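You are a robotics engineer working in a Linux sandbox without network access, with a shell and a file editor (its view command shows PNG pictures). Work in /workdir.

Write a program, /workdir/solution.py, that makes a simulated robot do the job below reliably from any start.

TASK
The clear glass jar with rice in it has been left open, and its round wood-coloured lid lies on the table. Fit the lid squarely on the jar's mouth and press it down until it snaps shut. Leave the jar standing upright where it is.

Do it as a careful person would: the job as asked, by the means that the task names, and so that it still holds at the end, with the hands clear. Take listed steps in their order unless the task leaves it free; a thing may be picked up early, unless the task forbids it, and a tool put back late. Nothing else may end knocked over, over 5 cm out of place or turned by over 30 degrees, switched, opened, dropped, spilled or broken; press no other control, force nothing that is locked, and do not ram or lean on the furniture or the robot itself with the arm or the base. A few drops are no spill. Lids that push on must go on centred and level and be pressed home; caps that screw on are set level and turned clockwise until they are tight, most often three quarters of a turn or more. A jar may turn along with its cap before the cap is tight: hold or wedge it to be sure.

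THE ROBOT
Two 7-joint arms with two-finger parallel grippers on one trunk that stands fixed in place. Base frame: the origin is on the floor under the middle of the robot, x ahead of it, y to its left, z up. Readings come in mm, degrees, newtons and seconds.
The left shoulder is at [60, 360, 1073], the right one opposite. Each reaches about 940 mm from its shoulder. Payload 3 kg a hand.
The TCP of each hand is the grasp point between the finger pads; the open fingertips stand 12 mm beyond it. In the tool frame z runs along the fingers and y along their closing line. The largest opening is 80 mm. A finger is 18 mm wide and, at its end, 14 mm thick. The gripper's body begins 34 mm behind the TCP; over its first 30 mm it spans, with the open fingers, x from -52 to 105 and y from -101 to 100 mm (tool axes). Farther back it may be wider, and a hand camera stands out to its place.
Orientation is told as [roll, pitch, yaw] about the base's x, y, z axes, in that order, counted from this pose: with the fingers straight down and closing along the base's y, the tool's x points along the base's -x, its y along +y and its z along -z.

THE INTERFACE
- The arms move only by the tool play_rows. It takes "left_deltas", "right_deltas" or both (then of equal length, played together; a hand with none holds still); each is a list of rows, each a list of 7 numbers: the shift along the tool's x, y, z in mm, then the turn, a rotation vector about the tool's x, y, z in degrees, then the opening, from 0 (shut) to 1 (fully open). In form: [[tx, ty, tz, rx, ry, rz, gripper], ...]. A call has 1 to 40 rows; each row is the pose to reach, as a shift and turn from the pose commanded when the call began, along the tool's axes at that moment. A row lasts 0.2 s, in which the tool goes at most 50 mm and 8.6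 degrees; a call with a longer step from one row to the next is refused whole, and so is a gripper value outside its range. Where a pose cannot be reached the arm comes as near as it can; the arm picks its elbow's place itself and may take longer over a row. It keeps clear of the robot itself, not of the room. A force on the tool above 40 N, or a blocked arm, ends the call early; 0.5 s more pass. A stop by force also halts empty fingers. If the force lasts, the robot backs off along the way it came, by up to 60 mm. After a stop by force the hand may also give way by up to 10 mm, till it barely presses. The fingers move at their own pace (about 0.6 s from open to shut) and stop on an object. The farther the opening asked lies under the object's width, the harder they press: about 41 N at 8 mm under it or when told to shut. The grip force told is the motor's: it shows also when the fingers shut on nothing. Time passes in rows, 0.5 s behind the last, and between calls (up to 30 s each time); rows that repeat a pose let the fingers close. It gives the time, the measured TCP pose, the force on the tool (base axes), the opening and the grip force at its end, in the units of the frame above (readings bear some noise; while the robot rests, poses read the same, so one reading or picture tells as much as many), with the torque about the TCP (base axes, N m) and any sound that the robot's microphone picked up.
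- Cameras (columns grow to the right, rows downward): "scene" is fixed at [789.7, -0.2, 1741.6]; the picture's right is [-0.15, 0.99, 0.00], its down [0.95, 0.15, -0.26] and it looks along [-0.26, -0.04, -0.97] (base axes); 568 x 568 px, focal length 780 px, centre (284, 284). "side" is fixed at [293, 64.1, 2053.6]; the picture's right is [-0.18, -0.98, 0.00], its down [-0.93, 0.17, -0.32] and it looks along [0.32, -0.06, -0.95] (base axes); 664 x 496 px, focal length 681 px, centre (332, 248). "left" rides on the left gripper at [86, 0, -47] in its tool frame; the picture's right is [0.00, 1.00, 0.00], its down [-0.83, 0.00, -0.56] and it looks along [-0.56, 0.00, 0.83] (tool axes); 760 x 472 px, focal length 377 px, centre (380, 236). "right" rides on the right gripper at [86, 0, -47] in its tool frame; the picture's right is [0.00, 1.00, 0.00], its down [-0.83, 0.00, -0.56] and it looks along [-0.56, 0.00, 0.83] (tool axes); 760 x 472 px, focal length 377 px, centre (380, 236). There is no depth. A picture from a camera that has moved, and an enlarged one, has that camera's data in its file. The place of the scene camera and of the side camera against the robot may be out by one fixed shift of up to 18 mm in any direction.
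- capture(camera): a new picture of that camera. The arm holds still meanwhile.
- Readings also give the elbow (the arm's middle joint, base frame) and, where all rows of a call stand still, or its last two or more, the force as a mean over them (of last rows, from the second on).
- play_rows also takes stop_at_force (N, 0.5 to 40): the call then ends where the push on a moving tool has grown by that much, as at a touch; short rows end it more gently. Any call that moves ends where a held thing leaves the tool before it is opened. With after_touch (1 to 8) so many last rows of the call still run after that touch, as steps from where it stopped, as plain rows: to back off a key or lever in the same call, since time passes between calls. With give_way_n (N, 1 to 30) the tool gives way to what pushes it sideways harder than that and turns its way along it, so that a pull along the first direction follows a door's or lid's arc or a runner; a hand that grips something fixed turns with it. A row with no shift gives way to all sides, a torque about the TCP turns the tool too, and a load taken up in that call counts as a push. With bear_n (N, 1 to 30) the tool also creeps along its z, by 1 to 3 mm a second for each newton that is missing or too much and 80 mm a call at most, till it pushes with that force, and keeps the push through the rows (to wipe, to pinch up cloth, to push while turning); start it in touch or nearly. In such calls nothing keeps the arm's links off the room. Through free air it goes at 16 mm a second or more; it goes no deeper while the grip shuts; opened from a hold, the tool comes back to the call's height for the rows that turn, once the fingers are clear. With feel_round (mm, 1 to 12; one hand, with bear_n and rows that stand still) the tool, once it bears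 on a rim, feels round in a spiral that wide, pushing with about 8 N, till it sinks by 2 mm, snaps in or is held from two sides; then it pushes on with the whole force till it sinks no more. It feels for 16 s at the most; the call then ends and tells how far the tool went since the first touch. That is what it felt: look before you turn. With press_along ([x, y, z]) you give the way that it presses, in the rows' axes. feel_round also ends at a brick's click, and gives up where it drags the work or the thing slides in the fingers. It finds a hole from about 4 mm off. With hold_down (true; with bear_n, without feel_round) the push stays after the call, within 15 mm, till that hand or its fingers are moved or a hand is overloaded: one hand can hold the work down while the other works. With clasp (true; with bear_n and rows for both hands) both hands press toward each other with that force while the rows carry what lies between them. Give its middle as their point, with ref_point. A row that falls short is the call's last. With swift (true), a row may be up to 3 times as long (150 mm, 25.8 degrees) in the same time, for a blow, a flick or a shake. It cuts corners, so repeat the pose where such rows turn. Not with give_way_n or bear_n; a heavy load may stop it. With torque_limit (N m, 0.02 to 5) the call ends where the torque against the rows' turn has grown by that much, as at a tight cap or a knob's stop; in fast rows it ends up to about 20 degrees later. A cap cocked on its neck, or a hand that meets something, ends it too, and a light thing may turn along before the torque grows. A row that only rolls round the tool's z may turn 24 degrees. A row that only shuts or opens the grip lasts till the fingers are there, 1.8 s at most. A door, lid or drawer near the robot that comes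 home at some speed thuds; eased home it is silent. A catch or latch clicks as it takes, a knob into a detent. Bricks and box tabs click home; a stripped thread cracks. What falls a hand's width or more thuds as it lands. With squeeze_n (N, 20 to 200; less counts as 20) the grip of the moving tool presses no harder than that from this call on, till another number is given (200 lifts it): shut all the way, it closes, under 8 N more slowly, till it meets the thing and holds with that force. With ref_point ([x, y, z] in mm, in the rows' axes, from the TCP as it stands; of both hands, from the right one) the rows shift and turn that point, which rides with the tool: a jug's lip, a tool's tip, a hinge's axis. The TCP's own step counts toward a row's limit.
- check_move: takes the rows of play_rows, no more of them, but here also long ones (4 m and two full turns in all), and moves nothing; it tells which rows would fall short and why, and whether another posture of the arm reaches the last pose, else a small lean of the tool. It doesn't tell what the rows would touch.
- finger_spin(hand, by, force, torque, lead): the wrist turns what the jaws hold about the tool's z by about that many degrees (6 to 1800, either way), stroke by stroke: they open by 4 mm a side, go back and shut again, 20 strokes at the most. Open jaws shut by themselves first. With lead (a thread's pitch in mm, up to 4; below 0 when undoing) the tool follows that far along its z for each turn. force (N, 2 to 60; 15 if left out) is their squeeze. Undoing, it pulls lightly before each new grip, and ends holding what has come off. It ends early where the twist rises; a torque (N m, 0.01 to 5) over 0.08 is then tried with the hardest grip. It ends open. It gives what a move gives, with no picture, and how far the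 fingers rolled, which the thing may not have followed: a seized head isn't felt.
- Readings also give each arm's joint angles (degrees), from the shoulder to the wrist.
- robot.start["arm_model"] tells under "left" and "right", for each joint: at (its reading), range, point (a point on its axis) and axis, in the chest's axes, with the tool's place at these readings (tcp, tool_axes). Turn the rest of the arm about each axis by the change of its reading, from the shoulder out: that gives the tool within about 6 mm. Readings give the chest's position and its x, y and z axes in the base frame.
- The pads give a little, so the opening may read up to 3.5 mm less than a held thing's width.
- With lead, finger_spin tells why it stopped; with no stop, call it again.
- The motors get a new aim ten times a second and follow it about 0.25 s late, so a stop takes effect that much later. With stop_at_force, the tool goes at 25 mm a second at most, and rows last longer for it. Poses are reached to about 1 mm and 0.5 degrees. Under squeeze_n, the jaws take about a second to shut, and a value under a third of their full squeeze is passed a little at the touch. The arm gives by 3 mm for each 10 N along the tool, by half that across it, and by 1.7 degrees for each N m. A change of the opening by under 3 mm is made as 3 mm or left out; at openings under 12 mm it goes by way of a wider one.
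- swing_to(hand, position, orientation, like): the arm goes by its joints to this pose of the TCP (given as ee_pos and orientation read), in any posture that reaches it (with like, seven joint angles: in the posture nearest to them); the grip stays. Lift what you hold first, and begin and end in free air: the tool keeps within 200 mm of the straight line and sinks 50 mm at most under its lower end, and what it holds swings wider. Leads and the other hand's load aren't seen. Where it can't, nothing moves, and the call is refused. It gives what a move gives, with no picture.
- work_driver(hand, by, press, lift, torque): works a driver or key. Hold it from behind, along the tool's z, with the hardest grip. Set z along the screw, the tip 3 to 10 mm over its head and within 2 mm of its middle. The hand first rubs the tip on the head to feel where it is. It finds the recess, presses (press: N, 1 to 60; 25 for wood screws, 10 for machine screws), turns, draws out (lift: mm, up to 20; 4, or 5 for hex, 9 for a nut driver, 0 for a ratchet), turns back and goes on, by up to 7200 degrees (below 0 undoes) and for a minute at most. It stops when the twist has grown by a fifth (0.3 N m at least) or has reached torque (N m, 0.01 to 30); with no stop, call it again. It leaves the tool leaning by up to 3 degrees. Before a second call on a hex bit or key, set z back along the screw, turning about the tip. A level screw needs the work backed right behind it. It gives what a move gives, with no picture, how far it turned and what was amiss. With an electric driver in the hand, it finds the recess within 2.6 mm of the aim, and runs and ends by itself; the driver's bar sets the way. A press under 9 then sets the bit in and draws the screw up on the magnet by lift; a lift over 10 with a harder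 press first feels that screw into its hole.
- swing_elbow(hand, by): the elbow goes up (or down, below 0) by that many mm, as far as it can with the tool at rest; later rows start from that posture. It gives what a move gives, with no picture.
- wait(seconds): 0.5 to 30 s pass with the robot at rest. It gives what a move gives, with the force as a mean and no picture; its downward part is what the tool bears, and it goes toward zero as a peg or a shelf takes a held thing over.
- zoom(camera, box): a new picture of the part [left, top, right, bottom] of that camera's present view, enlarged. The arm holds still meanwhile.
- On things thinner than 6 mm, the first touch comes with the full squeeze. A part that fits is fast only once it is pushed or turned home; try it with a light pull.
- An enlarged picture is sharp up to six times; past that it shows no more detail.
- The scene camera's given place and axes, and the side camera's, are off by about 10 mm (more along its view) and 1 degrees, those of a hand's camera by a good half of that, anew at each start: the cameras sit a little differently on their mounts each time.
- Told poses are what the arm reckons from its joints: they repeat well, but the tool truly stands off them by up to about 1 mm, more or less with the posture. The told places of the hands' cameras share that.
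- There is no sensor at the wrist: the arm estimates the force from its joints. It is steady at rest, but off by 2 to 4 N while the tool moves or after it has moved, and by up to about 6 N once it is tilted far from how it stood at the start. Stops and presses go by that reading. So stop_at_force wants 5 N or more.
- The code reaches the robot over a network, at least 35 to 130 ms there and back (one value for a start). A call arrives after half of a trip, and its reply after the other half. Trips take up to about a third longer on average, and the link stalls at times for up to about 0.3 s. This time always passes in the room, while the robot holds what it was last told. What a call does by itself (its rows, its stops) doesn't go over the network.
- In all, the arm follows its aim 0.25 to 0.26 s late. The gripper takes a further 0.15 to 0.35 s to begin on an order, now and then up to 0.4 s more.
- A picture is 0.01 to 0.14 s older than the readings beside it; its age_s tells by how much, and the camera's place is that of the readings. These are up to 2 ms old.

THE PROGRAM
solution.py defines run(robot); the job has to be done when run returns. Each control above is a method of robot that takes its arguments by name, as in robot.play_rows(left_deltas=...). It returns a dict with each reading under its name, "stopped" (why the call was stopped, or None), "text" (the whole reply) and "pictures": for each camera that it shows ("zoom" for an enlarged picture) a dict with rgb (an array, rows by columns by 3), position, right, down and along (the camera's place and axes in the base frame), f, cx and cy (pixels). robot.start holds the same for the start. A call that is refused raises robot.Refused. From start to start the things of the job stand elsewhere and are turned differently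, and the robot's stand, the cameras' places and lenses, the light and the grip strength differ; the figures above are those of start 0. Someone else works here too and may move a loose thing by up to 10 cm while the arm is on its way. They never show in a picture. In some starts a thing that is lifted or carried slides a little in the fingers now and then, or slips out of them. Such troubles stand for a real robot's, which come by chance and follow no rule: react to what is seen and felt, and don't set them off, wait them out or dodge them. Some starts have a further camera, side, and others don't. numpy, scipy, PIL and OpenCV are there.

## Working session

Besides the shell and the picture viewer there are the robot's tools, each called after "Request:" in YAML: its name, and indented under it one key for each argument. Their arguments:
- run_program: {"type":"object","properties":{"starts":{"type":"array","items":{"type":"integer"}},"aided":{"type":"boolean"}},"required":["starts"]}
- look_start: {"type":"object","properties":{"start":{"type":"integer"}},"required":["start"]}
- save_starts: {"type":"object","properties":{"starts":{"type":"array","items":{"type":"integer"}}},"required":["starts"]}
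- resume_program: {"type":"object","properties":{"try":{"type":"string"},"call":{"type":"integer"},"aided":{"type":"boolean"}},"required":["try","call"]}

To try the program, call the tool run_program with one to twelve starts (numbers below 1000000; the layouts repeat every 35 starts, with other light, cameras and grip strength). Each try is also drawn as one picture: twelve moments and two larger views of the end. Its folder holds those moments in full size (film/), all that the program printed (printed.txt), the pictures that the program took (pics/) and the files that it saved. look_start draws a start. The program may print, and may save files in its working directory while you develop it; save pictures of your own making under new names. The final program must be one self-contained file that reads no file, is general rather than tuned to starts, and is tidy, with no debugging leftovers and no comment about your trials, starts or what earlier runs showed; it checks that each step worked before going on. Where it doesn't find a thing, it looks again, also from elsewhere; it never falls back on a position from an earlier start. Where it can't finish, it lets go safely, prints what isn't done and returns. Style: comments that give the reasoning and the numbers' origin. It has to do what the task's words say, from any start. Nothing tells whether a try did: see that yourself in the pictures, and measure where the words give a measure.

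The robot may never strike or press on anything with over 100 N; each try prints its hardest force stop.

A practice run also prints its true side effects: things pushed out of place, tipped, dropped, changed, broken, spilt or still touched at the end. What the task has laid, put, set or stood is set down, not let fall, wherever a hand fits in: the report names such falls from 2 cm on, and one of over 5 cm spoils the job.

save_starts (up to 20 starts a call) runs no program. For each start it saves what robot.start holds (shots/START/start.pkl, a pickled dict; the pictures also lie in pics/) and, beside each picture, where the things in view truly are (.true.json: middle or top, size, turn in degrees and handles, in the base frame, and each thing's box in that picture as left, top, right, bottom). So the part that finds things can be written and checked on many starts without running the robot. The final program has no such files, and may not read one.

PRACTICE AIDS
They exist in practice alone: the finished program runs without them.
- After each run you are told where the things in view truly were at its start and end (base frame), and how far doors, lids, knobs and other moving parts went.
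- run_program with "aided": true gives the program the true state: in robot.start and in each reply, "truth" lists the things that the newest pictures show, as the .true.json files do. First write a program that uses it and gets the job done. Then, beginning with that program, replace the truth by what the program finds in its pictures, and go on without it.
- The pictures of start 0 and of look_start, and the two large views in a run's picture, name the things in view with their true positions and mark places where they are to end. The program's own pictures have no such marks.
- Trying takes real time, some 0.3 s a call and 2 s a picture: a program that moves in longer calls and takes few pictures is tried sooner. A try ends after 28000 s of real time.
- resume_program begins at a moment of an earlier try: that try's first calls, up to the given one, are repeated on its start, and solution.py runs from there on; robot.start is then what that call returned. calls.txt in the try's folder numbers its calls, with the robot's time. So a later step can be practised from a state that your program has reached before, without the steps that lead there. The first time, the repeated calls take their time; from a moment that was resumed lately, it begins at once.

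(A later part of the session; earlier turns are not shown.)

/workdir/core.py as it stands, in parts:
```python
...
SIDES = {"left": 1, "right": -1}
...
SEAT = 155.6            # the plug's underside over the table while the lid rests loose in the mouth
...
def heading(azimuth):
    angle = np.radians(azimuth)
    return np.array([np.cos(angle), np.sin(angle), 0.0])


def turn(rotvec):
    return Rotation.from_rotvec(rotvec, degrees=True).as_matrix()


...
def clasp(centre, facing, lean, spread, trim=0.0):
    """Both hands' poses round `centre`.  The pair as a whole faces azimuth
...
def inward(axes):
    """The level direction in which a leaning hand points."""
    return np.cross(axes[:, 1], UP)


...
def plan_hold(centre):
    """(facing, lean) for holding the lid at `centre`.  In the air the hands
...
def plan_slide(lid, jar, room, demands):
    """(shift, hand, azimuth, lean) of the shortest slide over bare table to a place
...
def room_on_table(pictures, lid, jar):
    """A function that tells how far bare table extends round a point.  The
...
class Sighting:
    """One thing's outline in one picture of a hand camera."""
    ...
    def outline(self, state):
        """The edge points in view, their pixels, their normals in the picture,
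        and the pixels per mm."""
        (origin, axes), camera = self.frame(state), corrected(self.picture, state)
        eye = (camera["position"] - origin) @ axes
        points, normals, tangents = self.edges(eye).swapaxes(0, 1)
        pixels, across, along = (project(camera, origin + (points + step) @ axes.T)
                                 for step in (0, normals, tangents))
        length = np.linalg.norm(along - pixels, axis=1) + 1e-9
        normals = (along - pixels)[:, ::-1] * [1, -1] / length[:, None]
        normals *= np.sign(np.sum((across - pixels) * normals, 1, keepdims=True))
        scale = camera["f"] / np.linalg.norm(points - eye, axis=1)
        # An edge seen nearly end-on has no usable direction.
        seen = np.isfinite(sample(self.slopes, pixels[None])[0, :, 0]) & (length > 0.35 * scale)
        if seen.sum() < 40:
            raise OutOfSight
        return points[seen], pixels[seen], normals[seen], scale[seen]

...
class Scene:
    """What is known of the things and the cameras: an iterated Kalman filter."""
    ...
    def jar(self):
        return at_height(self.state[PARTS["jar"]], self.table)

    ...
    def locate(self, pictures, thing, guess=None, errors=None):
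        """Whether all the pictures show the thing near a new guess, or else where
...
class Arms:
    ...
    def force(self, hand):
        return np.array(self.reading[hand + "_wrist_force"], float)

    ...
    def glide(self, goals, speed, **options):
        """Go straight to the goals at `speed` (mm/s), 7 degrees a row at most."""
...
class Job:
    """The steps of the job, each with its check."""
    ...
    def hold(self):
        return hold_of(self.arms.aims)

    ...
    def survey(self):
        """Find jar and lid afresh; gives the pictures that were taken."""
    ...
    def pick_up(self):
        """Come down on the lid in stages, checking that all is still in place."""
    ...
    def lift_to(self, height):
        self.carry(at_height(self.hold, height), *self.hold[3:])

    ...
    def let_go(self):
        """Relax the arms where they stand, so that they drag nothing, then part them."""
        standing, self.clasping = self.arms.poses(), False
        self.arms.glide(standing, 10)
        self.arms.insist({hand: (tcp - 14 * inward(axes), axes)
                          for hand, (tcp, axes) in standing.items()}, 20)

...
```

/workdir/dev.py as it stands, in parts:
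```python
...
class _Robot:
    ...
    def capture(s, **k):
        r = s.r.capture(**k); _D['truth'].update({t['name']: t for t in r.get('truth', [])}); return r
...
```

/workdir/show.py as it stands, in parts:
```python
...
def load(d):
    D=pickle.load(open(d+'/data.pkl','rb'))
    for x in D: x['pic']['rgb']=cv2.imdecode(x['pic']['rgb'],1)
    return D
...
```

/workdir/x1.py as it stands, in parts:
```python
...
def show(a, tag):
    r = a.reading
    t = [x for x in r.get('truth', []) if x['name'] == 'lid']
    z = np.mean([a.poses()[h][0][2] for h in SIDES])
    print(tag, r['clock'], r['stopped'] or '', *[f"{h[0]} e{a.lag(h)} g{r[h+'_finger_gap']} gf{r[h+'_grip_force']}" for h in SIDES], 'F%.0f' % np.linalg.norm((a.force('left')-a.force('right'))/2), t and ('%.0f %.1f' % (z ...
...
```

View /workdir/pics/a.png

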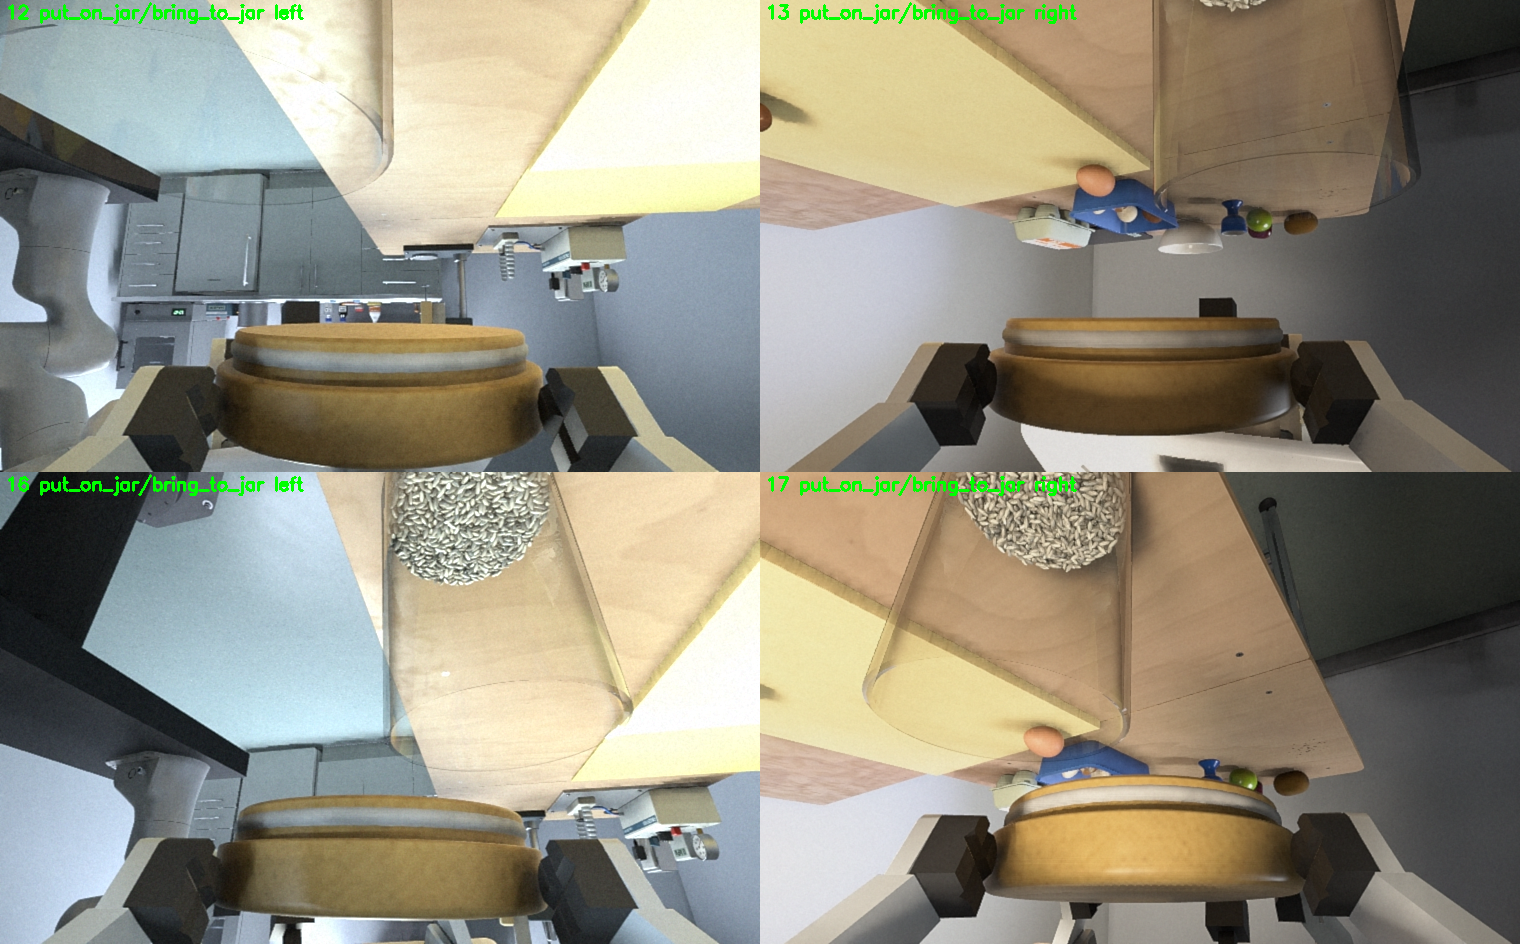

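```bash
cd /workdir && cat > t18.py <<'E'
import numpy as np, core
from core import *
def pic(hand, tcp, axes, f=377):
    return dict(rgb=np.zeros((472,760,3),np.uint8), position=tcp+axes@[86,0,-47], right=axes@[0,1,0], down=axes@[-.83,0,-.56], along=axes@[-.56,0,.83], f=f,cx=380,cy=236,name=hand,hand=(tcp,axes,77))
sc=Scene(); sc.state[5:7]=[700,0]
def count(p):
    s=Sighting(p,'jar',sc.state,800)
    try: return len(s.outline(sc.state)[0])
    except OutOfSight: return -1
for f in (360,395):
 for name,dx,z in (('short',-60,164+55),('past',60,164+55),('over',0,164+18+16.5),('low',0,164+6+16.5),('seat',0,SEAT+16.5)):
    print(f,name,[ (l,count(pic('left',*clasp(np.array([700+dx,0,800+z+(2*max(l-40,0) if dx else 0)]),0,l,30)['left'],f))) for l in range(30,66,5)])
for x in range(700,900,20): print(x,[ (y,plan_hold(np.array([x,y,1000.]))[1]) for y in (0,100,200,300)])
E
python t18.py; python - <<'E'
import json,glob
print(sorted(json.load(open(f)).get('f') or json.load(open(f)) for f in glob.glob('/workdir/runs/02[567]*/pics/000_left.json'))[::5])
E
```

```text
360 short [(30, 108), (35, 108), (40, 99), (45, 80), (50, 56), (55, -1), (60, -1), (65, -1)]
360 past [(30, 101), (35, 91), (40, 83), (45, 58), (50, -1), (55, -1), (60, -1), (65, -1)]
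360 over [(30, 108), (35, 108), (40, 108), (45, 98), (50, 86), (55, 76), (60, 68), (65, 62)]
360 low [(30, 108), (35, 108), (40, 108), (45, 108), (50, 98), (55, 88), (60, 80), (65, 74)]
360 seat [(30, 108), (35, 108), (40, 108), (45, 108), (50, 108), (55, 102), (60, 94), (65, 88)]
395 short [(30, 108), (35, 101), (40, 93), (45, 69), (50, 47), (55, -1), (60, -1), (65, -1)]
395 past [(30, 93), (35, 85), (40, 72), (45, 51), (50, -1), (55, -1), (60, -1), (65, -1)]
395 over [(30, 108), (35, 108), (40, 102), (45, 88), (50, 78), (55, 68), (60, 62), (65, 56)]
395 low [(30, 108), (35, 108), (40, 108), (45, 100), (50, 90), (55, 80), (60, 74), (65, 68)]
395 seat [(30, 108), (35, 108), (40, 108), (45, 108), (50, 104), (55, 96), (60, 88), (65, 84)]
700 [(0, np.float64(30.0)), (100, np.float64(30.0)), (200, np.float64(30.0)), (300, np.float64(50.0))]
720 [(0, np.float64(30.0)), (100, np.float64(30.0)), (200, np.float64(30.0)), (300, np.float64(50.0))]
740 [(0, np.float64(30.0)), (100, np.float64(30.0)), (200, np.float64(35.0)), (300, np.float64(55.0))]
760 [(0, np.float64(30.0)), (100, np.float64(30.0)), (200, np.float64(45.0)), (300, np.float64(60.0))]
780 [(0, np.float64(30.0)), (100, np.float64(30.0)), (200, np.float64(45.0)), (300, np.float64(60.0))]
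800 [(0, np.float64(35.0)), (100, np.float64(45.0)), (200, np.float64(50.0)), (300, np.float64(60.0))]
820 [(0, np.float64(50.0)), (100, np.float64(50.0)), (200, np.float64(65.0)), (300, np.float64(60.0))]
840 [(0, np.float64(50.0)), (100, np.float64(60.0)), (200, np.float64(60.0)), (300, np.float64(65.0))]
860 [(0, np.float64(65.0)), (100, np.float64(65.0)), (200, np.float64(65.0)), (300, np.float64(65.0))]
880 [(0, np.float64(65.0)), (100, np.float64(65.0)), (200, np.float64(65.0)), (300, np.float64(65.0))]
[376.8, 376.8, 376.8, 376.8, 376.8, 376.8, 376.8, 376.8]
```

```bash
cd /workdir && sed 's/seen.sum() < 40/print(self.picture["name"], seen.sum(), state[5:7].round()) or seen.sum() < 10/' core.py > core_x.py && cat > t19.py <<'E'
import numpy as np, show
from core_x import *
D=show.load('runs/028_start161')
P=[D[12]['pic'],D[13]['pic']]
sc=Scene(); sc.state=D[12]['state'].copy(); sc.covariance=D[12]['cov'].copy(); sc.table=D[12]['table']
f=sc.fit
def g(*a): r=f(*a); print('FIT',r, sc.state[5:7]); return r
sc.fit=g
print(sc.locate(P,'jar',sc.jar[:2],[12,12]))
E
python t19.py
```

```text
left 26 [722. 203.]
left 43 [734. 191.]
left 50 [733. 185.]
right 57 [722. 203.]
right 65 [735. 208.]
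right 67 [735. 209.]
left 49 [733. 185.]
right 68 [734. 209.]
left 49 [733. 185.]
right 68 [734. 209.]
left 22 [734. 208.]
right 66 [734. 208.]
FIT (np.float64(0.7878787878787878), np.float64(1.4157128339283507)) [733.53187674 208.29052192]
left 26 [722. 203.]
left 45 [733. 188.]
left 47 [732. 186.]
right 57 [722. 203.]
right 66 [733. 206.]
right 73 [735. 212.]
left 49 [733. 185.]
right 72 [736. 211.]
left 49 [733. 185.]
right 72 [736. 211.]
left 18 [735. 213.]
right 71 [735. 213.]
FIT (np.float64(0.8309859154929577), np.float64(1.4542709776731073)) [734.85240451 212.79132704]
left 26 [722. 203.]
left 33 [735. 197.]
left 32 [734. 198.]
right 57 [722. 203.]
right 65 [734. 206.]
right 69 [734. 208.]
left 34 [734. 196.]
right 67 [734. 206.]
left 34 [734. 196.]
right 67 [734. 206.]
left 22 [734. 208.]
right 66 [734. 208.]
FIT (np.float64(0.7878787878787878), np.float64(1.4178513523997345)) [733.53401392 208.26060002]
left 26 [722. 203.]
left 37 [734. 196.]
left 37 [733. 196.]
right 57 [722. 203.]
right 59 [730. 203.]
right 65 [734. 208.]
left 37 [734. 196.]
right 68 [734. 211.]
left 37 [734. 196.]
right 68 [734. 211.]
left 22 [734. 208.]
right 65 [734. 208.]
FIT (np.float64(0.7692307692307693), np.float64(1.4190273998806173)) [733.5306472  208.27559043]
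left 26 [722. 203.]
left 33 [734. 201.]
left 37 [733. 196.]
right 57 [722. 203.]
right 67 [732. 209.]
right 64 [732. 205.]
left 37 [734. 196.]
right 65 [732. 205.]
left 37 [734. 196.]
right 65 [732. 205.]
left 22 [734. 208.]
right 65 [734. 208.]
FIT (np.float64(0.8), np.float64(1.426889930632634)) [733.54619172 208.24859608]
True
```

```bash
cd /workdir && sed -n 38,76p runs/028_start183/log.txt | cut -c1-240; python - <<'E'
import cv2,numpy as np
a=[cv2.imread(f'/workdir/runs/027_start183/film/{n}.png') for n in ('05_68s','06_73s')]
print(a[0].shape)
cv2.imwrite('/workdir/pics/a.png',np.hstack([cv2.resize(x[250:530,170:450],None,fx=2.5,fy=2.5,interpolation=cv2.INTER_CUBIC) for x in a]))
E
```

```text
 58.1 pick_up/grip l [ 711.2 -163.2  824. ] e[-1.7  2.1  0.9] F[-11.1  14.3   2.6] g77.2 r [ 760.7 -232.6  824.6] e[ 4.1 -7.1  1.5] F[ 10.5 -10.7   0. ] g76.8 
 58.8 pick_up/grip l [ 711.1 -163.2  823.9] e[-1.8  2.1  0.5] F[-11.1  14.2   2.6] g77.2 r [ 760.7 -232.6  824.6] e[ 4.1 -7.1  1.8] F[ 10.4 -10.9   0.1] g76.8 
      LOOK pick_up gla[705,51,882]t0 lid[742,-193,813]t1 felt [ 742.5 -193.2  801.8   -0.4   -0.5] table 800.7
      FIT pick_up/see_held_lid lid right #13 ok n=2 q=0.91 chi=0.6 [ 742.6 -193.2  801.4   -0.8   -0.9] err [ 0.4 -0.   0.9]
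 65.0 put_on_jar/bring_to_jar/lift_to/carry l [ 711.7 -163.  1025.5] e[-1.2  2.3 -0.4] F[-9.5 11.6 -0.9] g78.4 r [ 760.1 -231.2 1026.6] e[ 3.5 -5.7  1.3] F[ 9.1 -8.5 -0.2] g78.0 
 71.4 put_on_jar/bring_to_jar/carry l [ 762.1  101.2 1026.1] e[1.  6.2 0.5] F[ 1.3 10.9  1.1] g77.2 r [ 757.9   16.1 1025.1] e[ 0.7 -4.6 -0.5] F[ -0.9 -10.4   0. ] g77.2 
      LOOK put_on_jar/bring_to_jar gla[705,51,882]t0 lid[768,58,1014]t1 felt [ 767.9   58.6 1003.2    1.1   -0.4] table 800.7
      FIT put_on_jar/bring_to_jar/see_held_lid lid right #15 ok n=2 q=0.92 chi=1.2 [ 767.9   58.6 1002.3    1.3   -0.6] err [-0.2  0.3  0.8]
      FIT put_on_jar/bring_to_jar jar right #15 ok n=2 q=0.88 chi=0.8 [705.4  51.3] err [0.4 0.3 0.7]
 75.3 put_on_jar/set_in/carry l [ 699.8   94.7 1004.8] e[ 1.   6.2 -0.3] F[ 0.9 11.5  0.2] g77.2 r [ 699.8    9.3 1004.7] e[ 1.  -4.8 -0.4] F[ 1.4 -8.5 -0.5] g77.2 
      LOOK put_on_jar/set_in gla[705,51,882]t0 lid[707,52,993]t1 felt [707.7  52.1 982.4   0.3  -0.2] table 800.7
      FIT put_on_jar/set_in/see_held_lid lid right #17 ok n=2 q=0.90 chi=0.9 [707.7  52.  981.5   0.9  -0.3] err [ 0.6 -0.2  1. ]
      FIT put_on_jar/set_in jar right #17 ok n=2 q=0.75 chi=0.7 [705.5  51.3] err [0.5 0.3 0.7]
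      FIT put_on_jar/set_in jar right #17 ok n=2 q=0.75 chi=0.7 [705.5  51.3] err [0.5 0.3 0.7]
      FIT put_on_jar/set_in jar right #17 ok n=2 q=0.76 chi=0.7 [705.5  51.3] err [0.5 0.3 0.7]
      FIT put_on_jar/set_in jar right #17 ok n=2 q=0.76 chi=0.7 [705.5  51.3] err [0.5 0.3 0.7]
      FIT put_on_jar/set_in jar right #17 ok n=2 q=0.76 chi=0.7 [705.5  51.3] err [0.5 0.3 0.7]
 80.4 put_on_jar/set_in/steer_lid l [697.9  94.  994. ] e[1.1 5.8 0.3] F[ 2.2 13.1  0.5] g77.2 r [698.1   8.8 994.5] e[ 1.3 -5.  -0.4] F[ -0.5 -11.   -0.2] g77.2 
      LOOK put_on_jar/set_in gla[705,51,882]t0 lid[706,51,983]t0 felt [705.9  51.3 971.8  -0.   -0. ] table 800.7
      FIT put_on_jar/set_in/see_held_lid lid right #19 ok n=2 q=0.90 chi=0.8 [705.9  51.2 970.8   0.2  -0.1] err [-0.1  0.2  0.3]
      FIT put_on_jar/set_in jar right #19 ok n=2 q=0.76 chi=0.5 [705.5  51.4] err [0.5 0.4 0.7]
      FIT put_on_jar/set_in jar right #19 ok n=2 q=0.76 chi=0.5 [705.5  51.4] err [0.5 0.4 0.7]
      FIT put_on_jar/set_in jar right #19 ok n=2 q=0.76 chi=0.5 [705.5  51.4] err [0.5 0.4 0.7]
      FIT put_on_jar/set_in jar right #19 ok n=2 q=0.76 chi=0.5 [705.5  51.4] err [0.5 0.4 0.7]
      FIT put_on_jar/set_in jar right #19 ok n=2 q=0.76 chi=0.5 [705.5  51.4] err [0.5 0.4 0.7]
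 85.5 put_on_jar/set_in/steer_lid l [697.1  94.2 979.4] e[0.7 5.8 0.3] F[ 2.1 13.3  1.3] g77.2 r [697.4   9.  980.3] e[ 1.  -5.  -0.2] F[ -0.1 -11.4   1.3] g77.2 
      LOOK put_on_jar/set_in gla[705,51,882]t0 lid[705,51,968]t0 felt [705.1  51.4 957.4  -0.4  -0. ] table 800.7
      FIT put_on_jar/set_in/see_held_lid lid right #21 ok n=2 q=0.91 chi=0.6 [705.2  51.4 956.4   0.   -0.1] err [0.2 0.4 0.9]
      FIT put_on_jar/set_in jar right #21 ok n=2 q=0.74 chi=3.3 [704.5  49.9] err [-0.5 -1.1  0.7]
      FIT put_on_jar/set_in jar right #21 ok n=2 q=0.74 chi=3.3 [704.5  49.9] err [-0.5 -1.1  0.7]
      FIT put_on_jar/set_in jar right #21 ok n=2 q=0.74 chi=3.3 [704.5  49.9] err [-0.5 -1.1  0.7]
      FIT put_on_jar/set_in jar right #21 ok n=2 q=0.74 chi=3.3 [704.5  49.9] err [-0.5 -1.1  0.7]
      FIT put_on_jar/set_in jar right #21 ok n=2 q=0.74 chi=3.3 [704.5  49.9] err [-0.5 -1.1  0.7]
 90.6 put_on_jar/set_in/let_go l [698.2 100.4 979.7] e[0. 0. 0.] F[ 2.5  6.6 -1.8] g71.8 r [699.1   3.9 979.7] e[0. 0. 0.] F[-0.7 -3.6 -2. ] g69.4 {'stopped in row 3 (left hand)': 'the held thing left the tool; the commanded pose is now the
 91.8 put_on_jar/set_in/let_go l [693.5 103.6 979.1] e[-1.  -4.4 -0.3] F[ 0.8  2.1 -1.6] g75.7 r [692.8  -0.6 980.5] e[-2.1  4.2  0.2] F[1.2 0.5 0.2] g76.0 
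 92.8 lies_square/look_at_mouth l [689.4 129.7 988.2] e[-1.3 -4.2 -0.5] F[ 0.9  3.4 -0.9] g75.7 r [689.  -27.2 988.5] e[-1.7  3.9 -0.2] F[-0.4 -1.2 -0.6] g76.0 
 93.5 lies_square/look_at_mouth l [690.5 133.6 988.7] e[-0.2 -0.3  0. ] F[ 0.2  3.1 -0.4] g75.7 r [690.9 -31.5 988.8] e[ 0.2 -0.4  0.1] F[-0.4  0.8 -0.6] g76.0 
      LOOK lies_square/look_at_mouth gla[705,51,882]t0 lid[705,51,968]t0 felt None table 800.7
      FIT lies_square/look_at_mouth lid right #23 ok n=2 q=0.93 chi=0.8 [705.7  51.2 956.4  -0.2  -0.1] err [0.6 0.3 0.9]
(400, 640, 3)
```

View /workdir/pics/a.png

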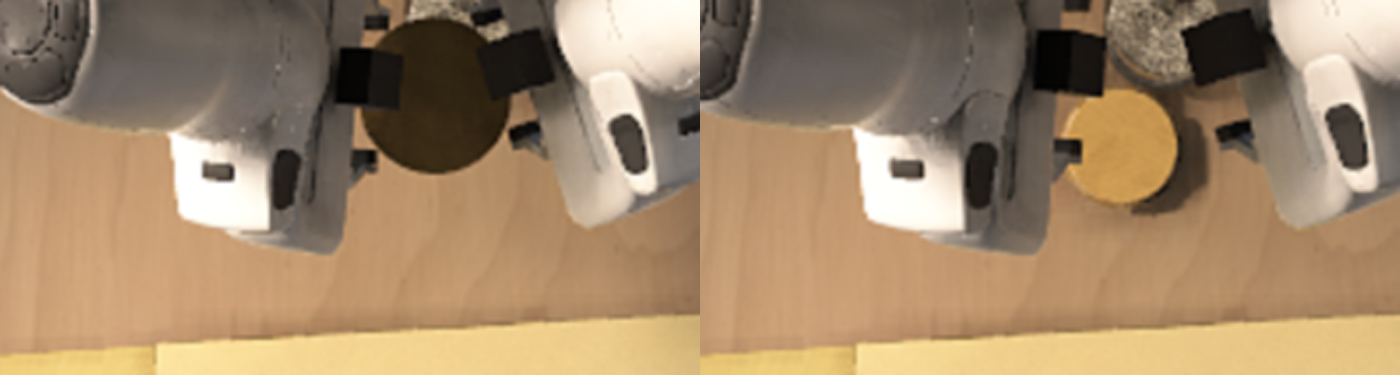

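```bash
cd /workdir && cat > solution.py <<'E'
def run(robot):
    s=robot.start
    print({k:v for k,v in s.items() if k not in ('text','pictures','truth') and 'joint' not in k and 'elbow' not in k and 'chest' not in k})
    for h in ('left','right'):
        r=robot.capture(camera=h)
        print([(t['name'],t['centre'],t.get('tilt')) for t in r.get('truth',[]) if t['name']=='lid'])
E
```

```text
(no output)
```

Request:
resume_program:
  try: "027_start183"
  call: 38
  aided: true

```text
start 183: the program ran to its end; ended at 68 s after 2 calls; force stops 0; side effects: none; picture: runs/029_start183/film.png
truly, at the start (base frame, mm): glass storage jar middle [705.0, 51.0, 882.0], turned -120.0 degrees; lid middle [800.0, -120.0, 813.0], turned -90.0 degrees
truly, at the end (base frame, mm): glass storage jar middle [705.0, 51.0, 882.0], turned -120.0 degrees; lid middle [771.0, 16.0, 967.0], turned -123.0 degrees
{'stopped': 'stopped in row 22 (right hand): the held thing left the tool; the commanded pose is now the measured one', 'clock': 67.6, 'left_ee_pos': [756.6, 65.5, 1026.9], 'left_orientation': [0.0, -30.1, -76.5], 'left_wrist_force': [-0.3, 7.3, -0.2], 'left_torque': [-0.05, -0.01, -0.01], 'left_finger_gap': 67.1, 'left_grip_force': 1.0, 'right_ee_pos': [761.6, -27.7, 1026.3], 'right_orientation': [-0.5, -29.7, 81.9], 'right_wrist_force': [1.8, -5.1, 0.7], 'right_torque': [-0.13, -0.06, 0.0], 'right_finger_gap': 76.4, 'right_grip_force': 2.1, 'stopped in row 22 (right hand)': 'the held thing left the tool; the commanded pose is now the measured one', 'arm_model': {'left': {'at': [7.93, -14.77, 4.82, 117.41, 1.24, 77.22, 12.28], 'range': [[-164.0, 164.0], [-99.0, 99.0], [-164.0, 164.0], [6.0, 174.0], [-164.0, 164.0], [-33.0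, 179.0], [-209.0, 119.0]], 'point': [[60.0, 360.0, 0.0], [60.0, 360.0, 0.0], [-19.8, 371.1, 305.6], [58.0, 353.3, 326.5], [441.3, 267.7, 322.6], [441.3, 267.7, 322.6], [527.5, 249.0, 215.8]], 'axis': [[0.0, 0.0, -1.0], [0.138, 0.9904, 0.0], [0.2524, -0.0352, -0.967], [0.2179, 0.9757, 0.0214], [-0.9531, 0.2081, 0.2196], [0.2133, 0.977, 0.0002], [-0.0016, 0.0001, 1.0]], 'slides': [False, False, False, False, False, False, False], 'tcp': [527.6, 248.9, 115.8], 'tool_axes': [[-1.0, 0.0007, -0.0016], [0.0007, 1.0, -0.0001], [0.0016, -0.0001, -1.0]]}, 'right': {'at': [5.72, -18.14, 7.71, 130.52, 2.61, 67.47, 12.07], 'range': [[-164.0, 164.0], [-99.0, 99.0], [-164.0, 164.0], [6.0, 174.0], [-164.0, 164.0], [-33.0, 179.0], [-209.0, 119.0]], 'point': [[60.0, -360.0, 0.0], [60.0, -360.0, 0.0], [-37.9, -369.8, 300.3], [38.3, -351.1, 325.7], [415.3, -266.7, 254.9], [415.3, -266.7, 254.9], [501.4, -248.3, 147.9]], 'axis': [[0.0, 0.0, 1.0], [-0.0997, 0.995, 0.0], [-0.3098, -0.031, 0.9503], [-0.2257, 0.9733, -0.0418], [0.9034, 0.193, -0.3829], [-0.2088, 0.978, 0.0002], [0.0003, 0.0003, -1.0]], 'slides': [False, False, False, False, False, False, False], 'tcp': [501.4, -248.3, 47.9], 'tool_axes': [[-1.0, 0.0003, -0.0003], [0.0003, 1.0, 0.0003], [0.0003, 0.0003, -1.0]]}}}
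[('lid', [768.0, 17.0, 1013.0], 1)]
[('lid', [767.0, 20.0, 979.0], 4)]
```

Request:
resume_program:
  try: "027_start183"
  call: 39
  aided: true

```text
start 183: the program ran to its end; ended at 70 s after 2 calls; force stops 0; side effects: jar/cap is still touched; picture: runs/030_start183/film.png
truly, at the start (base frame, mm): glass storage jar middle [705.0, 51.0, 882.0], turned -120.0 degrees; lid middle [800.0, -120.0, 813.0], turned -90.0 degrees
truly, at the end (base frame, mm): glass storage jar middle [705.0, 51.0, 882.0], turned -120.0 degrees; lid middle [773.0, 58.0, 1015.0], turned -125.0 degrees; large foam sheet middle [1149.0, 148.0, 807.0], turned -90.0 degrees
{'stopped': None, 'clock': 69.4, 'left_ee_pos': [767.5, 100.9, 1027.4], 'left_orientation': [0.4, -29.7, -82.6], 'left_wrist_force': [1.0, 25.5, 0.4], 'left_torque': [0.02, -0.02, 0.08], 'left_finger_gap': 77.2, 'left_grip_force': 7.8, 'right_ee_pos': [763.6, 15.7, 1024.5], 'right_orientation': [0.2, -29.5, 76.4], 'right_wrist_force': [-0.8, -24.6, -0.4], 'right_torque': [-0.16, -0.09, -0.33], 'right_finger_gap': 77.2, 'right_grip_force': 8.7, 'arm_model': {'left': {'at': [7.93, -14.77, 4.82, 117.41, 1.24, 77.22, 12.28], 'range': [[-164.0, 164.0], [-99.0, 99.0], [-164.0, 164.0], [6.0, 174.0], [-164.0, 164.0], [-33.0, 179.0], [-209.0, 119.0]], 'point': [[60.0, 360.0, 0.0], [60.0, 360.0, 0.0], [-19.8, 371.1, 305.6], [58.0, 353.3, 326.5], [441.3, 267.7, 322.6], [441.3, 267.7, 322.6], [527.5, 249.0, 215.8]], 'axis': [[0.0, 0.0, -1.0], [0.138, 0.9904, 0.0], [0.2524, -0.0352, -0.967], [0.2179, 0.9757, 0.0214], [-0.9531, 0.2081, 0.2196], [0.2133, 0.977, 0.0002], [-0.0016, 0.0001, 1.0]], 'slides': [False, False, False, False, False, False, False], 'tcp': [527.6, 248.9, 115.8], 'tool_axes':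 [[-1.0, 0.0007, -0.0016], [0.0007, 1.0, -0.0001], [0.0016, -0.0001, -1.0]]}, 'right': {'at': [5.72, -18.14, 7.71, 130.52, 2.61, 67.47, 12.07], 'range': [[-164.0, 164.0], [-99.0, 99.0], [-164.0, 164.0], [6.0, 174.0], [-164.0, 164.0], [-33.0, 179.0], [-209.0, 119.0]], 'point': [[60.0, -360.0, 0.0], [60.0, -360.0, 0.0], [-37.9, -369.8, 300.3], [38.3, -351.1, 325.7], [415.3, -266.7, 254.9], [415.3, -266.7, 254.9], [501.4, -248.3, 147.9]], 'axis': [[0.0, 0.0, 1.0], [-0.0997, 0.995, 0.0], [-0.3098, -0.031, 0.9503], [-0.2257, 0.9733, -0.0418], [0.9034, 0.193, -0.3829], [-0.2088, 0.978, 0.0002], [0.0003, 0.0003, -1.0]], 'slides': [False, False, False, False, False, False, False], 'tcp': [501.4, -248.3, 47.9], 'tool_axes': [[-1.0, 0.0003, -0.0003], [0.0003, 1.0, 0.0003], [0.0003, 0.0003, -1.0]]}}}
[('lid', [773.0, 58.0, 1014.0], 1)]
[('lid', [773.0, 58.0, 1015.0], 1)]
```

Request:
resume_program:
  try: "027_start183"
  call: 40
  aided: true

```text
start 183: the program ran to its end; ended at 71 s after 2 calls; force stops 0; side effects: jar/cap is still touched; picture: runs/031_start183/film.png
truly, at the start (base frame, mm): glass storage jar middle [705.0, 51.0, 882.0], turned -120.0 degrees; lid middle [800.0, -120.0, 813.0], turned -90.0 degrees
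truly, at the end (base frame, mm): glass storage jar middle [705.0, 51.0, 882.0], turned -120.0 degrees; lid middle [773.0, 58.0, 1016.0], turned -124.0 degrees; large foam sheet middle [1149.0, 148.0, 807.0], turned -90.0 degrees
{'stopped': None, 'clock': 70.6, 'left_ee_pos': [767.2, 100.7, 1027.5], 'left_orientation': [0.3, -29.9, -82.5], 'left_wrist_force': [0.0, 26.5, 0.3], 'left_torque': [-0.08, 0.03, -0.03], 'left_finger_gap': 77.2, 'left_grip_force': 8.0, 'right_ee_pos': [763.6, 15.6, 1025.4], 'right_orientation': [0.1, -29.5, 76.7], 'right_wrist_force': [1.1, -23.2, -1.4], 'right_torque': [-0.28, -0.05, -0.33], 'right_finger_gap': 77.2, 'right_grip_force': 11.5, 'arm_model': {'left': {'at': [7.93, -14.77, 4.82, 117.41, 1.24, 77.22, 12.28], 'range': [[-164.0, 164.0], [-99.0, 99.0], [-164.0, 164.0], [6.0, 174.0], [-164.0, 164.0], [-33.0, 179.0], [-209.0, 119.0]], 'point': [[60.0, 360.0, 0.0], [60.0, 360.0, 0.0], [-19.8, 371.1, 305.6], [58.0, 353.3, 326.5], [441.3, 267.7, 322.6], [441.3, 267.7, 322.6], [527.5, 249.0, 215.8]], 'axis': [[0.0, 0.0, -1.0], [0.138, 0.9904, 0.0], [0.2524, -0.0352, -0.967], [0.2179, 0.9757, 0.0214], [-0.9531, 0.2081, 0.2196], [0.2133, 0.977, 0.0002], [-0.0016, 0.0001, 1.0]], 'slides': [False, False, False, False, False, False, False], 'tcp': [527.6, 248.9, 115.8], 'tool_axes': [[-1.0, 0.0007, -0.0016], [0.0007, 1.0, -0.0001], [0.0016, -0.0001, -1.0]]}, 'right': {'at': [5.72, -18.14, 7.71, 130.52, 2.61, 67.47, 12.07], 'range': [[-164.0, 164.0], [-99.0, 99.0], [-164.0, 164.0], [6.0, 174.0], [-164.0, 164.0], [-33.0, 179.0], [-209.0, 119.0]], 'point': [[60.0, -360.0, 0.0], [60.0, -360.0, 0.0], [-37.9, -369.8, 300.3], [38.3, -351.1, 325.7], [415.3, -266.7, 254.9], [415.3, -266.7, 254.9], [501.4, -248.3, 147.9]], 'axis': [[0.0, 0.0, 1.0], [-0.0997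, 0.995, 0.0], [-0.3098, -0.031, 0.9503], [-0.2257, 0.9733, -0.0418], [0.9034, 0.193, -0.3829], [-0.2088, 0.978, 0.0002], [0.0003, 0.0003, -1.0]], 'slides': [False, False, False, False, False, False, False], 'tcp': [501.4, -248.3, 47.9], 'tool_axes': [[-1.0, 0.0003, -0.0003], [0.0003, 1.0, 0.0003], [0.0003, 0.0003, -1.0]]}}}
[('lid', [773.0, 58.0, 1016.0], 1)]
[('lid', [773.0, 58.0, 1016.0], 1)]
```

Request:
resume_program:
  try: "027_start183"
  call: 41
  aided: true

```text
start 183: the program ran to its end; ended at 71 s after 2 calls; force stops 0; side effects: jar/cap is still touched; picture: runs/032_start183/film.png
truly, at the start (base frame, mm): glass storage jar middle [705.0, 51.0, 882.0], turned -120.0 degrees; lid middle [800.0, -120.0, 813.0], turned -90.0 degrees
truly, at the end (base frame, mm): glass storage jar middle [705.0, 51.0, 882.0], turned -120.0 degrees; lid middle [773.0, 58.0, 1012.0], turned -125.0 degrees; large foam sheet middle [1149.0, 148.0, 807.0], turned -90.0 degrees
{'stopped': None, 'clock': 71.3, 'left_ee_pos': [766.7, 101.2, 1027.2], 'left_orientation': [0.6, -29.9, -82.4], 'left_wrist_force': [0.3, 31.8, 1.0], 'left_torque': [0.14, -0.19, 0.18], 'left_finger_gap': 77.6, 'left_grip_force': 9.2, 'right_ee_pos': [763.0, 16.4, 1023.8], 'right_orientation': [0.3, -29.3, 76.4], 'right_wrist_force': [0.4, -29.7, -1.5], 'right_torque': [-0.28, 0.08, -0.38], 'right_finger_gap': 77.2, 'right_grip_force': 10.0, 'arm_model': {'left': {'at': [7.93, -14.77, 4.82, 117.41, 1.24, 77.22, 12.28], 'range': [[-164.0, 164.0], [-99.0, 99.0], [-164.0, 164.0], [6.0, 174.0], [-164.0, 164.0], [-33.0, 179.0], [-209.0, 119.0]], 'point': [[60.0, 360.0, 0.0], [60.0, 360.0, 0.0], [-19.8, 371.1, 305.6], [58.0, 353.3, 326.5], [441.3, 267.7, 322.6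], [441.3, 267.7, 322.6], [527.5, 249.0, 215.8]], 'axis': [[0.0, 0.0, -1.0], [0.138, 0.9904, 0.0], [0.2524, -0.0352, -0.967], [0.2179, 0.9757, 0.0214], [-0.9531, 0.2081, 0.2196], [0.2133, 0.977, 0.0002], [-0.0016, 0.0001, 1.0]], 'slides': [False, False, False, False, False, False, False], 'tcp': [527.6, 248.9, 115.8], 'tool_axes': [[-1.0, 0.0007, -0.0016], [0.0007, 1.0, -0.0001], [0.0016, -0.0001, -1.0]]}, 'right': {'at': [5.72, -18.14, 7.71, 130.52, 2.61, 67.47, 12.07], 'range': [[-164.0, 164.0], [-99.0, 99.0], [-164.0, 164.0], [6.0, 174.0], [-164.0, 164.0], [-33.0, 179.0], [-209.0, 119.0]], 'point': [[60.0, -360.0, 0.0], [60.0, -360.0, 0.0], [-37.9, -369.8, 300.3], [38.3, -351.1, 325.7], [415.3, -266.7, 254.9], [415.3, -266.7, 254.9], [501.4, -248.3, 147.9]], 'axis': [[0.0, 0.0, 1.0], [-0.0997, 0.995, 0.0], [-0.3098, -0.031, 0.9503], [-0.2257, 0.9733, -0.0418], [0.9034, 0.193, -0.3829], [-0.2088, 0.978, 0.0002], [0.0003, 0.0003, -1.0]], 'slides': [False, False, False, False, False, False, False], 'tcp': [501.4, -248.3, 47.9], 'tool_axes': [[-1.0, 0.0003, -0.0003], [0.0003, 1.0, 0.0003], [0.0003, 0.0003, -1.0]]}}}
[('lid', [773.0, 58.0, 1012.0], 1)]
[('lid', [773.0, 58.0, 1012.0], 1)]
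```

```bash
cd /workdir && grep -H "left the tool" runs/0[12]*/log.txt | grep -v let_go | cut -c6-250; echo; grep -c "let_go.*left the tool" runs/02[348]*/log.txt | awk -F: '{s+=($2>0)} END {print s, NR}'; grep -B3 -A6 "carry.*left the tool" runs/023_start137/log.txt | cut -c1-230
```

```text
014_start111/log.txt: 31.2 bring_to_jar/carry l [677.9 -85.7 957.7] e[0. 0. 0.] F[ 0.6  1.3 -0.2] g74.3 r [ 718.4 -164.3  960.8] e[0. 0. 0.] F[ 0.1 -0.6 -0.5] g76.4 {'stopped in row 10 (left hand)': 'the held thing left the tool; the commanded p
019_start111/log.txt: 32.1 put_on_jar/bring_to_jar/lift_to/carry l [679.2 -84.2 885.4] e[0. 0. 0.] F[-1.1  2.2 -0.1] g73.4 r [ 715.4 -165.2  889.5] e[0. 0. 0.] F[ 1.4 -1.5  0.3] g75.9 {'stopped in row 10 (right hand)': 'the held thing left the t
021_start6/log.txt: 36.7 put_on_jar/bring_to_jar l [677.5 -85.  988.9] e[0. 0. 0.] F[-1.1  0.1 -1.8] g76.3 r [ 717.2 -164.   990.5] e[0. 0. 0.] F[ 2.7 -1.1 -1.1] g76.3 {'stopped in row 2 (right hand)': 'the held thing left the tool; the commande
023_start137/log.txt: 72.9 put_on_jar/set_in/steer_lid l [800.4  74.3 989.3] e[0. 0. 0.] F[0.  2.1 0.2] g76.5 r [796.4 -15.2 992.5] e[0. 0. 0.] F[-0.2 -1.7  1.4] g76.6 {'stopped in row 5 (left hand)': 'the held thing left the tool; the commanded
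024_start139/log.txt: 55.6 put_on_jar/bring_to_jar/lift_to/carry l [ 653.5 -150.3  913.7] e[0. 0. 0.] F[-5.9  5.7 -1. ] g76.3 r [ 716.9 -216.1  917.7] e[0. 0. 0.] F[ 6.4 -1.8  0.2] g67.3 {'stopped in row 12 (left hand)': 'the held thing left the
024_start139/log.txt: 56.5 put_on_jar/bring_to_jar/lift_to/carry/catch/grip l [ 654.9 -152.6  913. ] e[0. 0. 0.] F[-0.6  3.1 -0.5] g76.3 r [ 716.4 -215.7  917.9] e[0. 0. 0.] F[ 1.7 -0.4  1.5] g66.1 {'stopped in row 1 (left hand)': 'the held thin
028_start181/log.txt: 35.9 put_on_jar/bring_to_jar/lift_to/carry l [674.6 -83.6 851.9] e[0. 0. 0.] F[-0.1  2.3 -0.3] g76.8 r [ 715.  -162.   854.6] e[0. 0. 0.] F[ 0.2 -2.3 -2.6] g74.9 {'stopped in row 7 (left hand)': 'the held thing left the too

30 30
```

```bash
cd /workdir && cat > t20.py <<'E'
import sys,glob,re,json,pickle,os,time,numpy as np, show, core
from core import *
from multiprocessing import Pool
def jar_of(s):
    for f in glob.glob(f'shots/{s%35}/pics/*.true.json'):
        for t in json.load(open(f))['things']:
            if t['name'].startswith('glass'): return np.array([*t['centre'][:2],800.])
def one(d):
    s=int(d.split('start')[1]); jar=jar_of(s); D=show.load(d)
    P=[D[0]['pic'],D[1]['pic']]; lid0=D[2]['state'][:3]
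    room=room_on_table(P,lid0,jar); out=[]
    for r in (102,120,145,180):
        for a in range(-180,180,20):
            lid=jar+r*heading(a)
            if room(lid)<40: continue
            t=time.time(); p=plan_slide(lid,jar,room,[(12,30),(7,23),(10,10),(6,0)])
            out.append((r,a,p is not None,time.time()-t))
    return s,jar,out
if __name__=='__main__':
    R=Pool(os.cpu_count()).map(one,sorted(glob.glob('runs/024_*')))
    for r in (102,120,145,180):
        print(r,' '.join(f"{a}:{sum(o[2] for _,_,O in R for o in O if o[:2]==(r,a))}/{sum(1 for _,_,O in R for o in O if o[:2]==(r,a))}" for a in range(-180,180,20)))
    print('time',max(o[3] for _,_,O in R for o in O))
E
nproc; time timeout 570 python t20.py
```

```text
2
102 -180:4/5 -160:5/5 -140:6/6 -120:7/7 -100:11/11 -80:11/12 -60:9/12 -40:5/10 -20:2/9 0:0/9 20:0/9 40:4/9 60:7/12 80:8/12 100:8/12 120:7/7 140:6/6 160:6/6
120 -180:4/4 -160:4/4 -140:6/6 -120:6/6 -100:10/10 -80:11/12 -60:11/12 -40:7/9 -20:3/8 0:0/8 20:1/8 40:3/9 60:7/12 80:8/12 100:7/10 120:6/6 140:6/6 160:4/4
145 -180:3/3 -160:3/3 -140:4/4 -120:6/6 -100:9/9 -80:11/12 -60:11/12 -40:7/9 -20:4/7 0:2/6 20:2/7 40:4/8 60:6/9 80:8/12 100:7/10 120:6/6 140:4/4 160:3/3
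180 -180:0/0 -160:0/0 -140:3/3 -120:6/6 -100:8/8 -80:12/12 -60:9/9 -40:6/7 -20:4/6 0:2/6 20:2/6 40:3/6 60:6/9 80:9/12 100:7/8 120:6/6 140:3/3 160:0/0
time 9.822429418563843
real	8m34.048s
user	16m43.862s
sys	0m0.385s
```

```bash
cd /workdir && sed -i "s/ g{r\[h+'_finger_gap'\]}\"/ g{r[h+'_finger_gap']}\/{r[h+'_grip_force']}\"/" dev.py && grep -c grip_force dev.py && cat > x2.py <<'E'

def run(robot):
    job = Job(_Robot(robot)); a = job.arms
    job.survey(); job.pick_up()
    job.lift_to(job.hold[2] + 12)
    base = dict(a.aims); f = heading(job.hold[3])
    def st(tag):
        r = a.reading
        print(tag, *[f"{h[0]} g{r[h+'_finger_gap']}/{r[h+'_grip_force']} in{a.force(h)@inward(base[h][1]):.1f} fw{a.force(h)@f:.1f} tz{r[h+'_torque'][2]}" for h in SIDES], r['stopped'] and r['stopped'][:60])
    st('base')
    for name, fn, vals in (
        ('shear', lambda v: {h: (t + SIDES[h] * v * f, x) for h, (t, x) in base.items()}, [1, 2, 3, 4, 5, 6, 0, -2, -4, -6, 0]),
        ('yaw', lambda v: {h: (t, turn([0, 0, v * (h == 'left')]) @ x) for h, (t, x) in base.items()}, [1, 2, 3, 0, -1, -2, -3, 0]),
        ('part', lambda v: {h: (t - v * inward(x), x) for h, (t, x) in base.items()}, [-2, -4, -6, 0, 1, 2, 3, 4, 5, 6, 7, 8, 9, 10, 11, 12])):
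        for v in vals:
            ok = a.glide(fn(v), 10); st(f'{name} {v}')
            if not ok:
                a.glide(base, 30); st('back'); break
E
cat core.py dev.py x2.py > solution.py
```

```text
1
```

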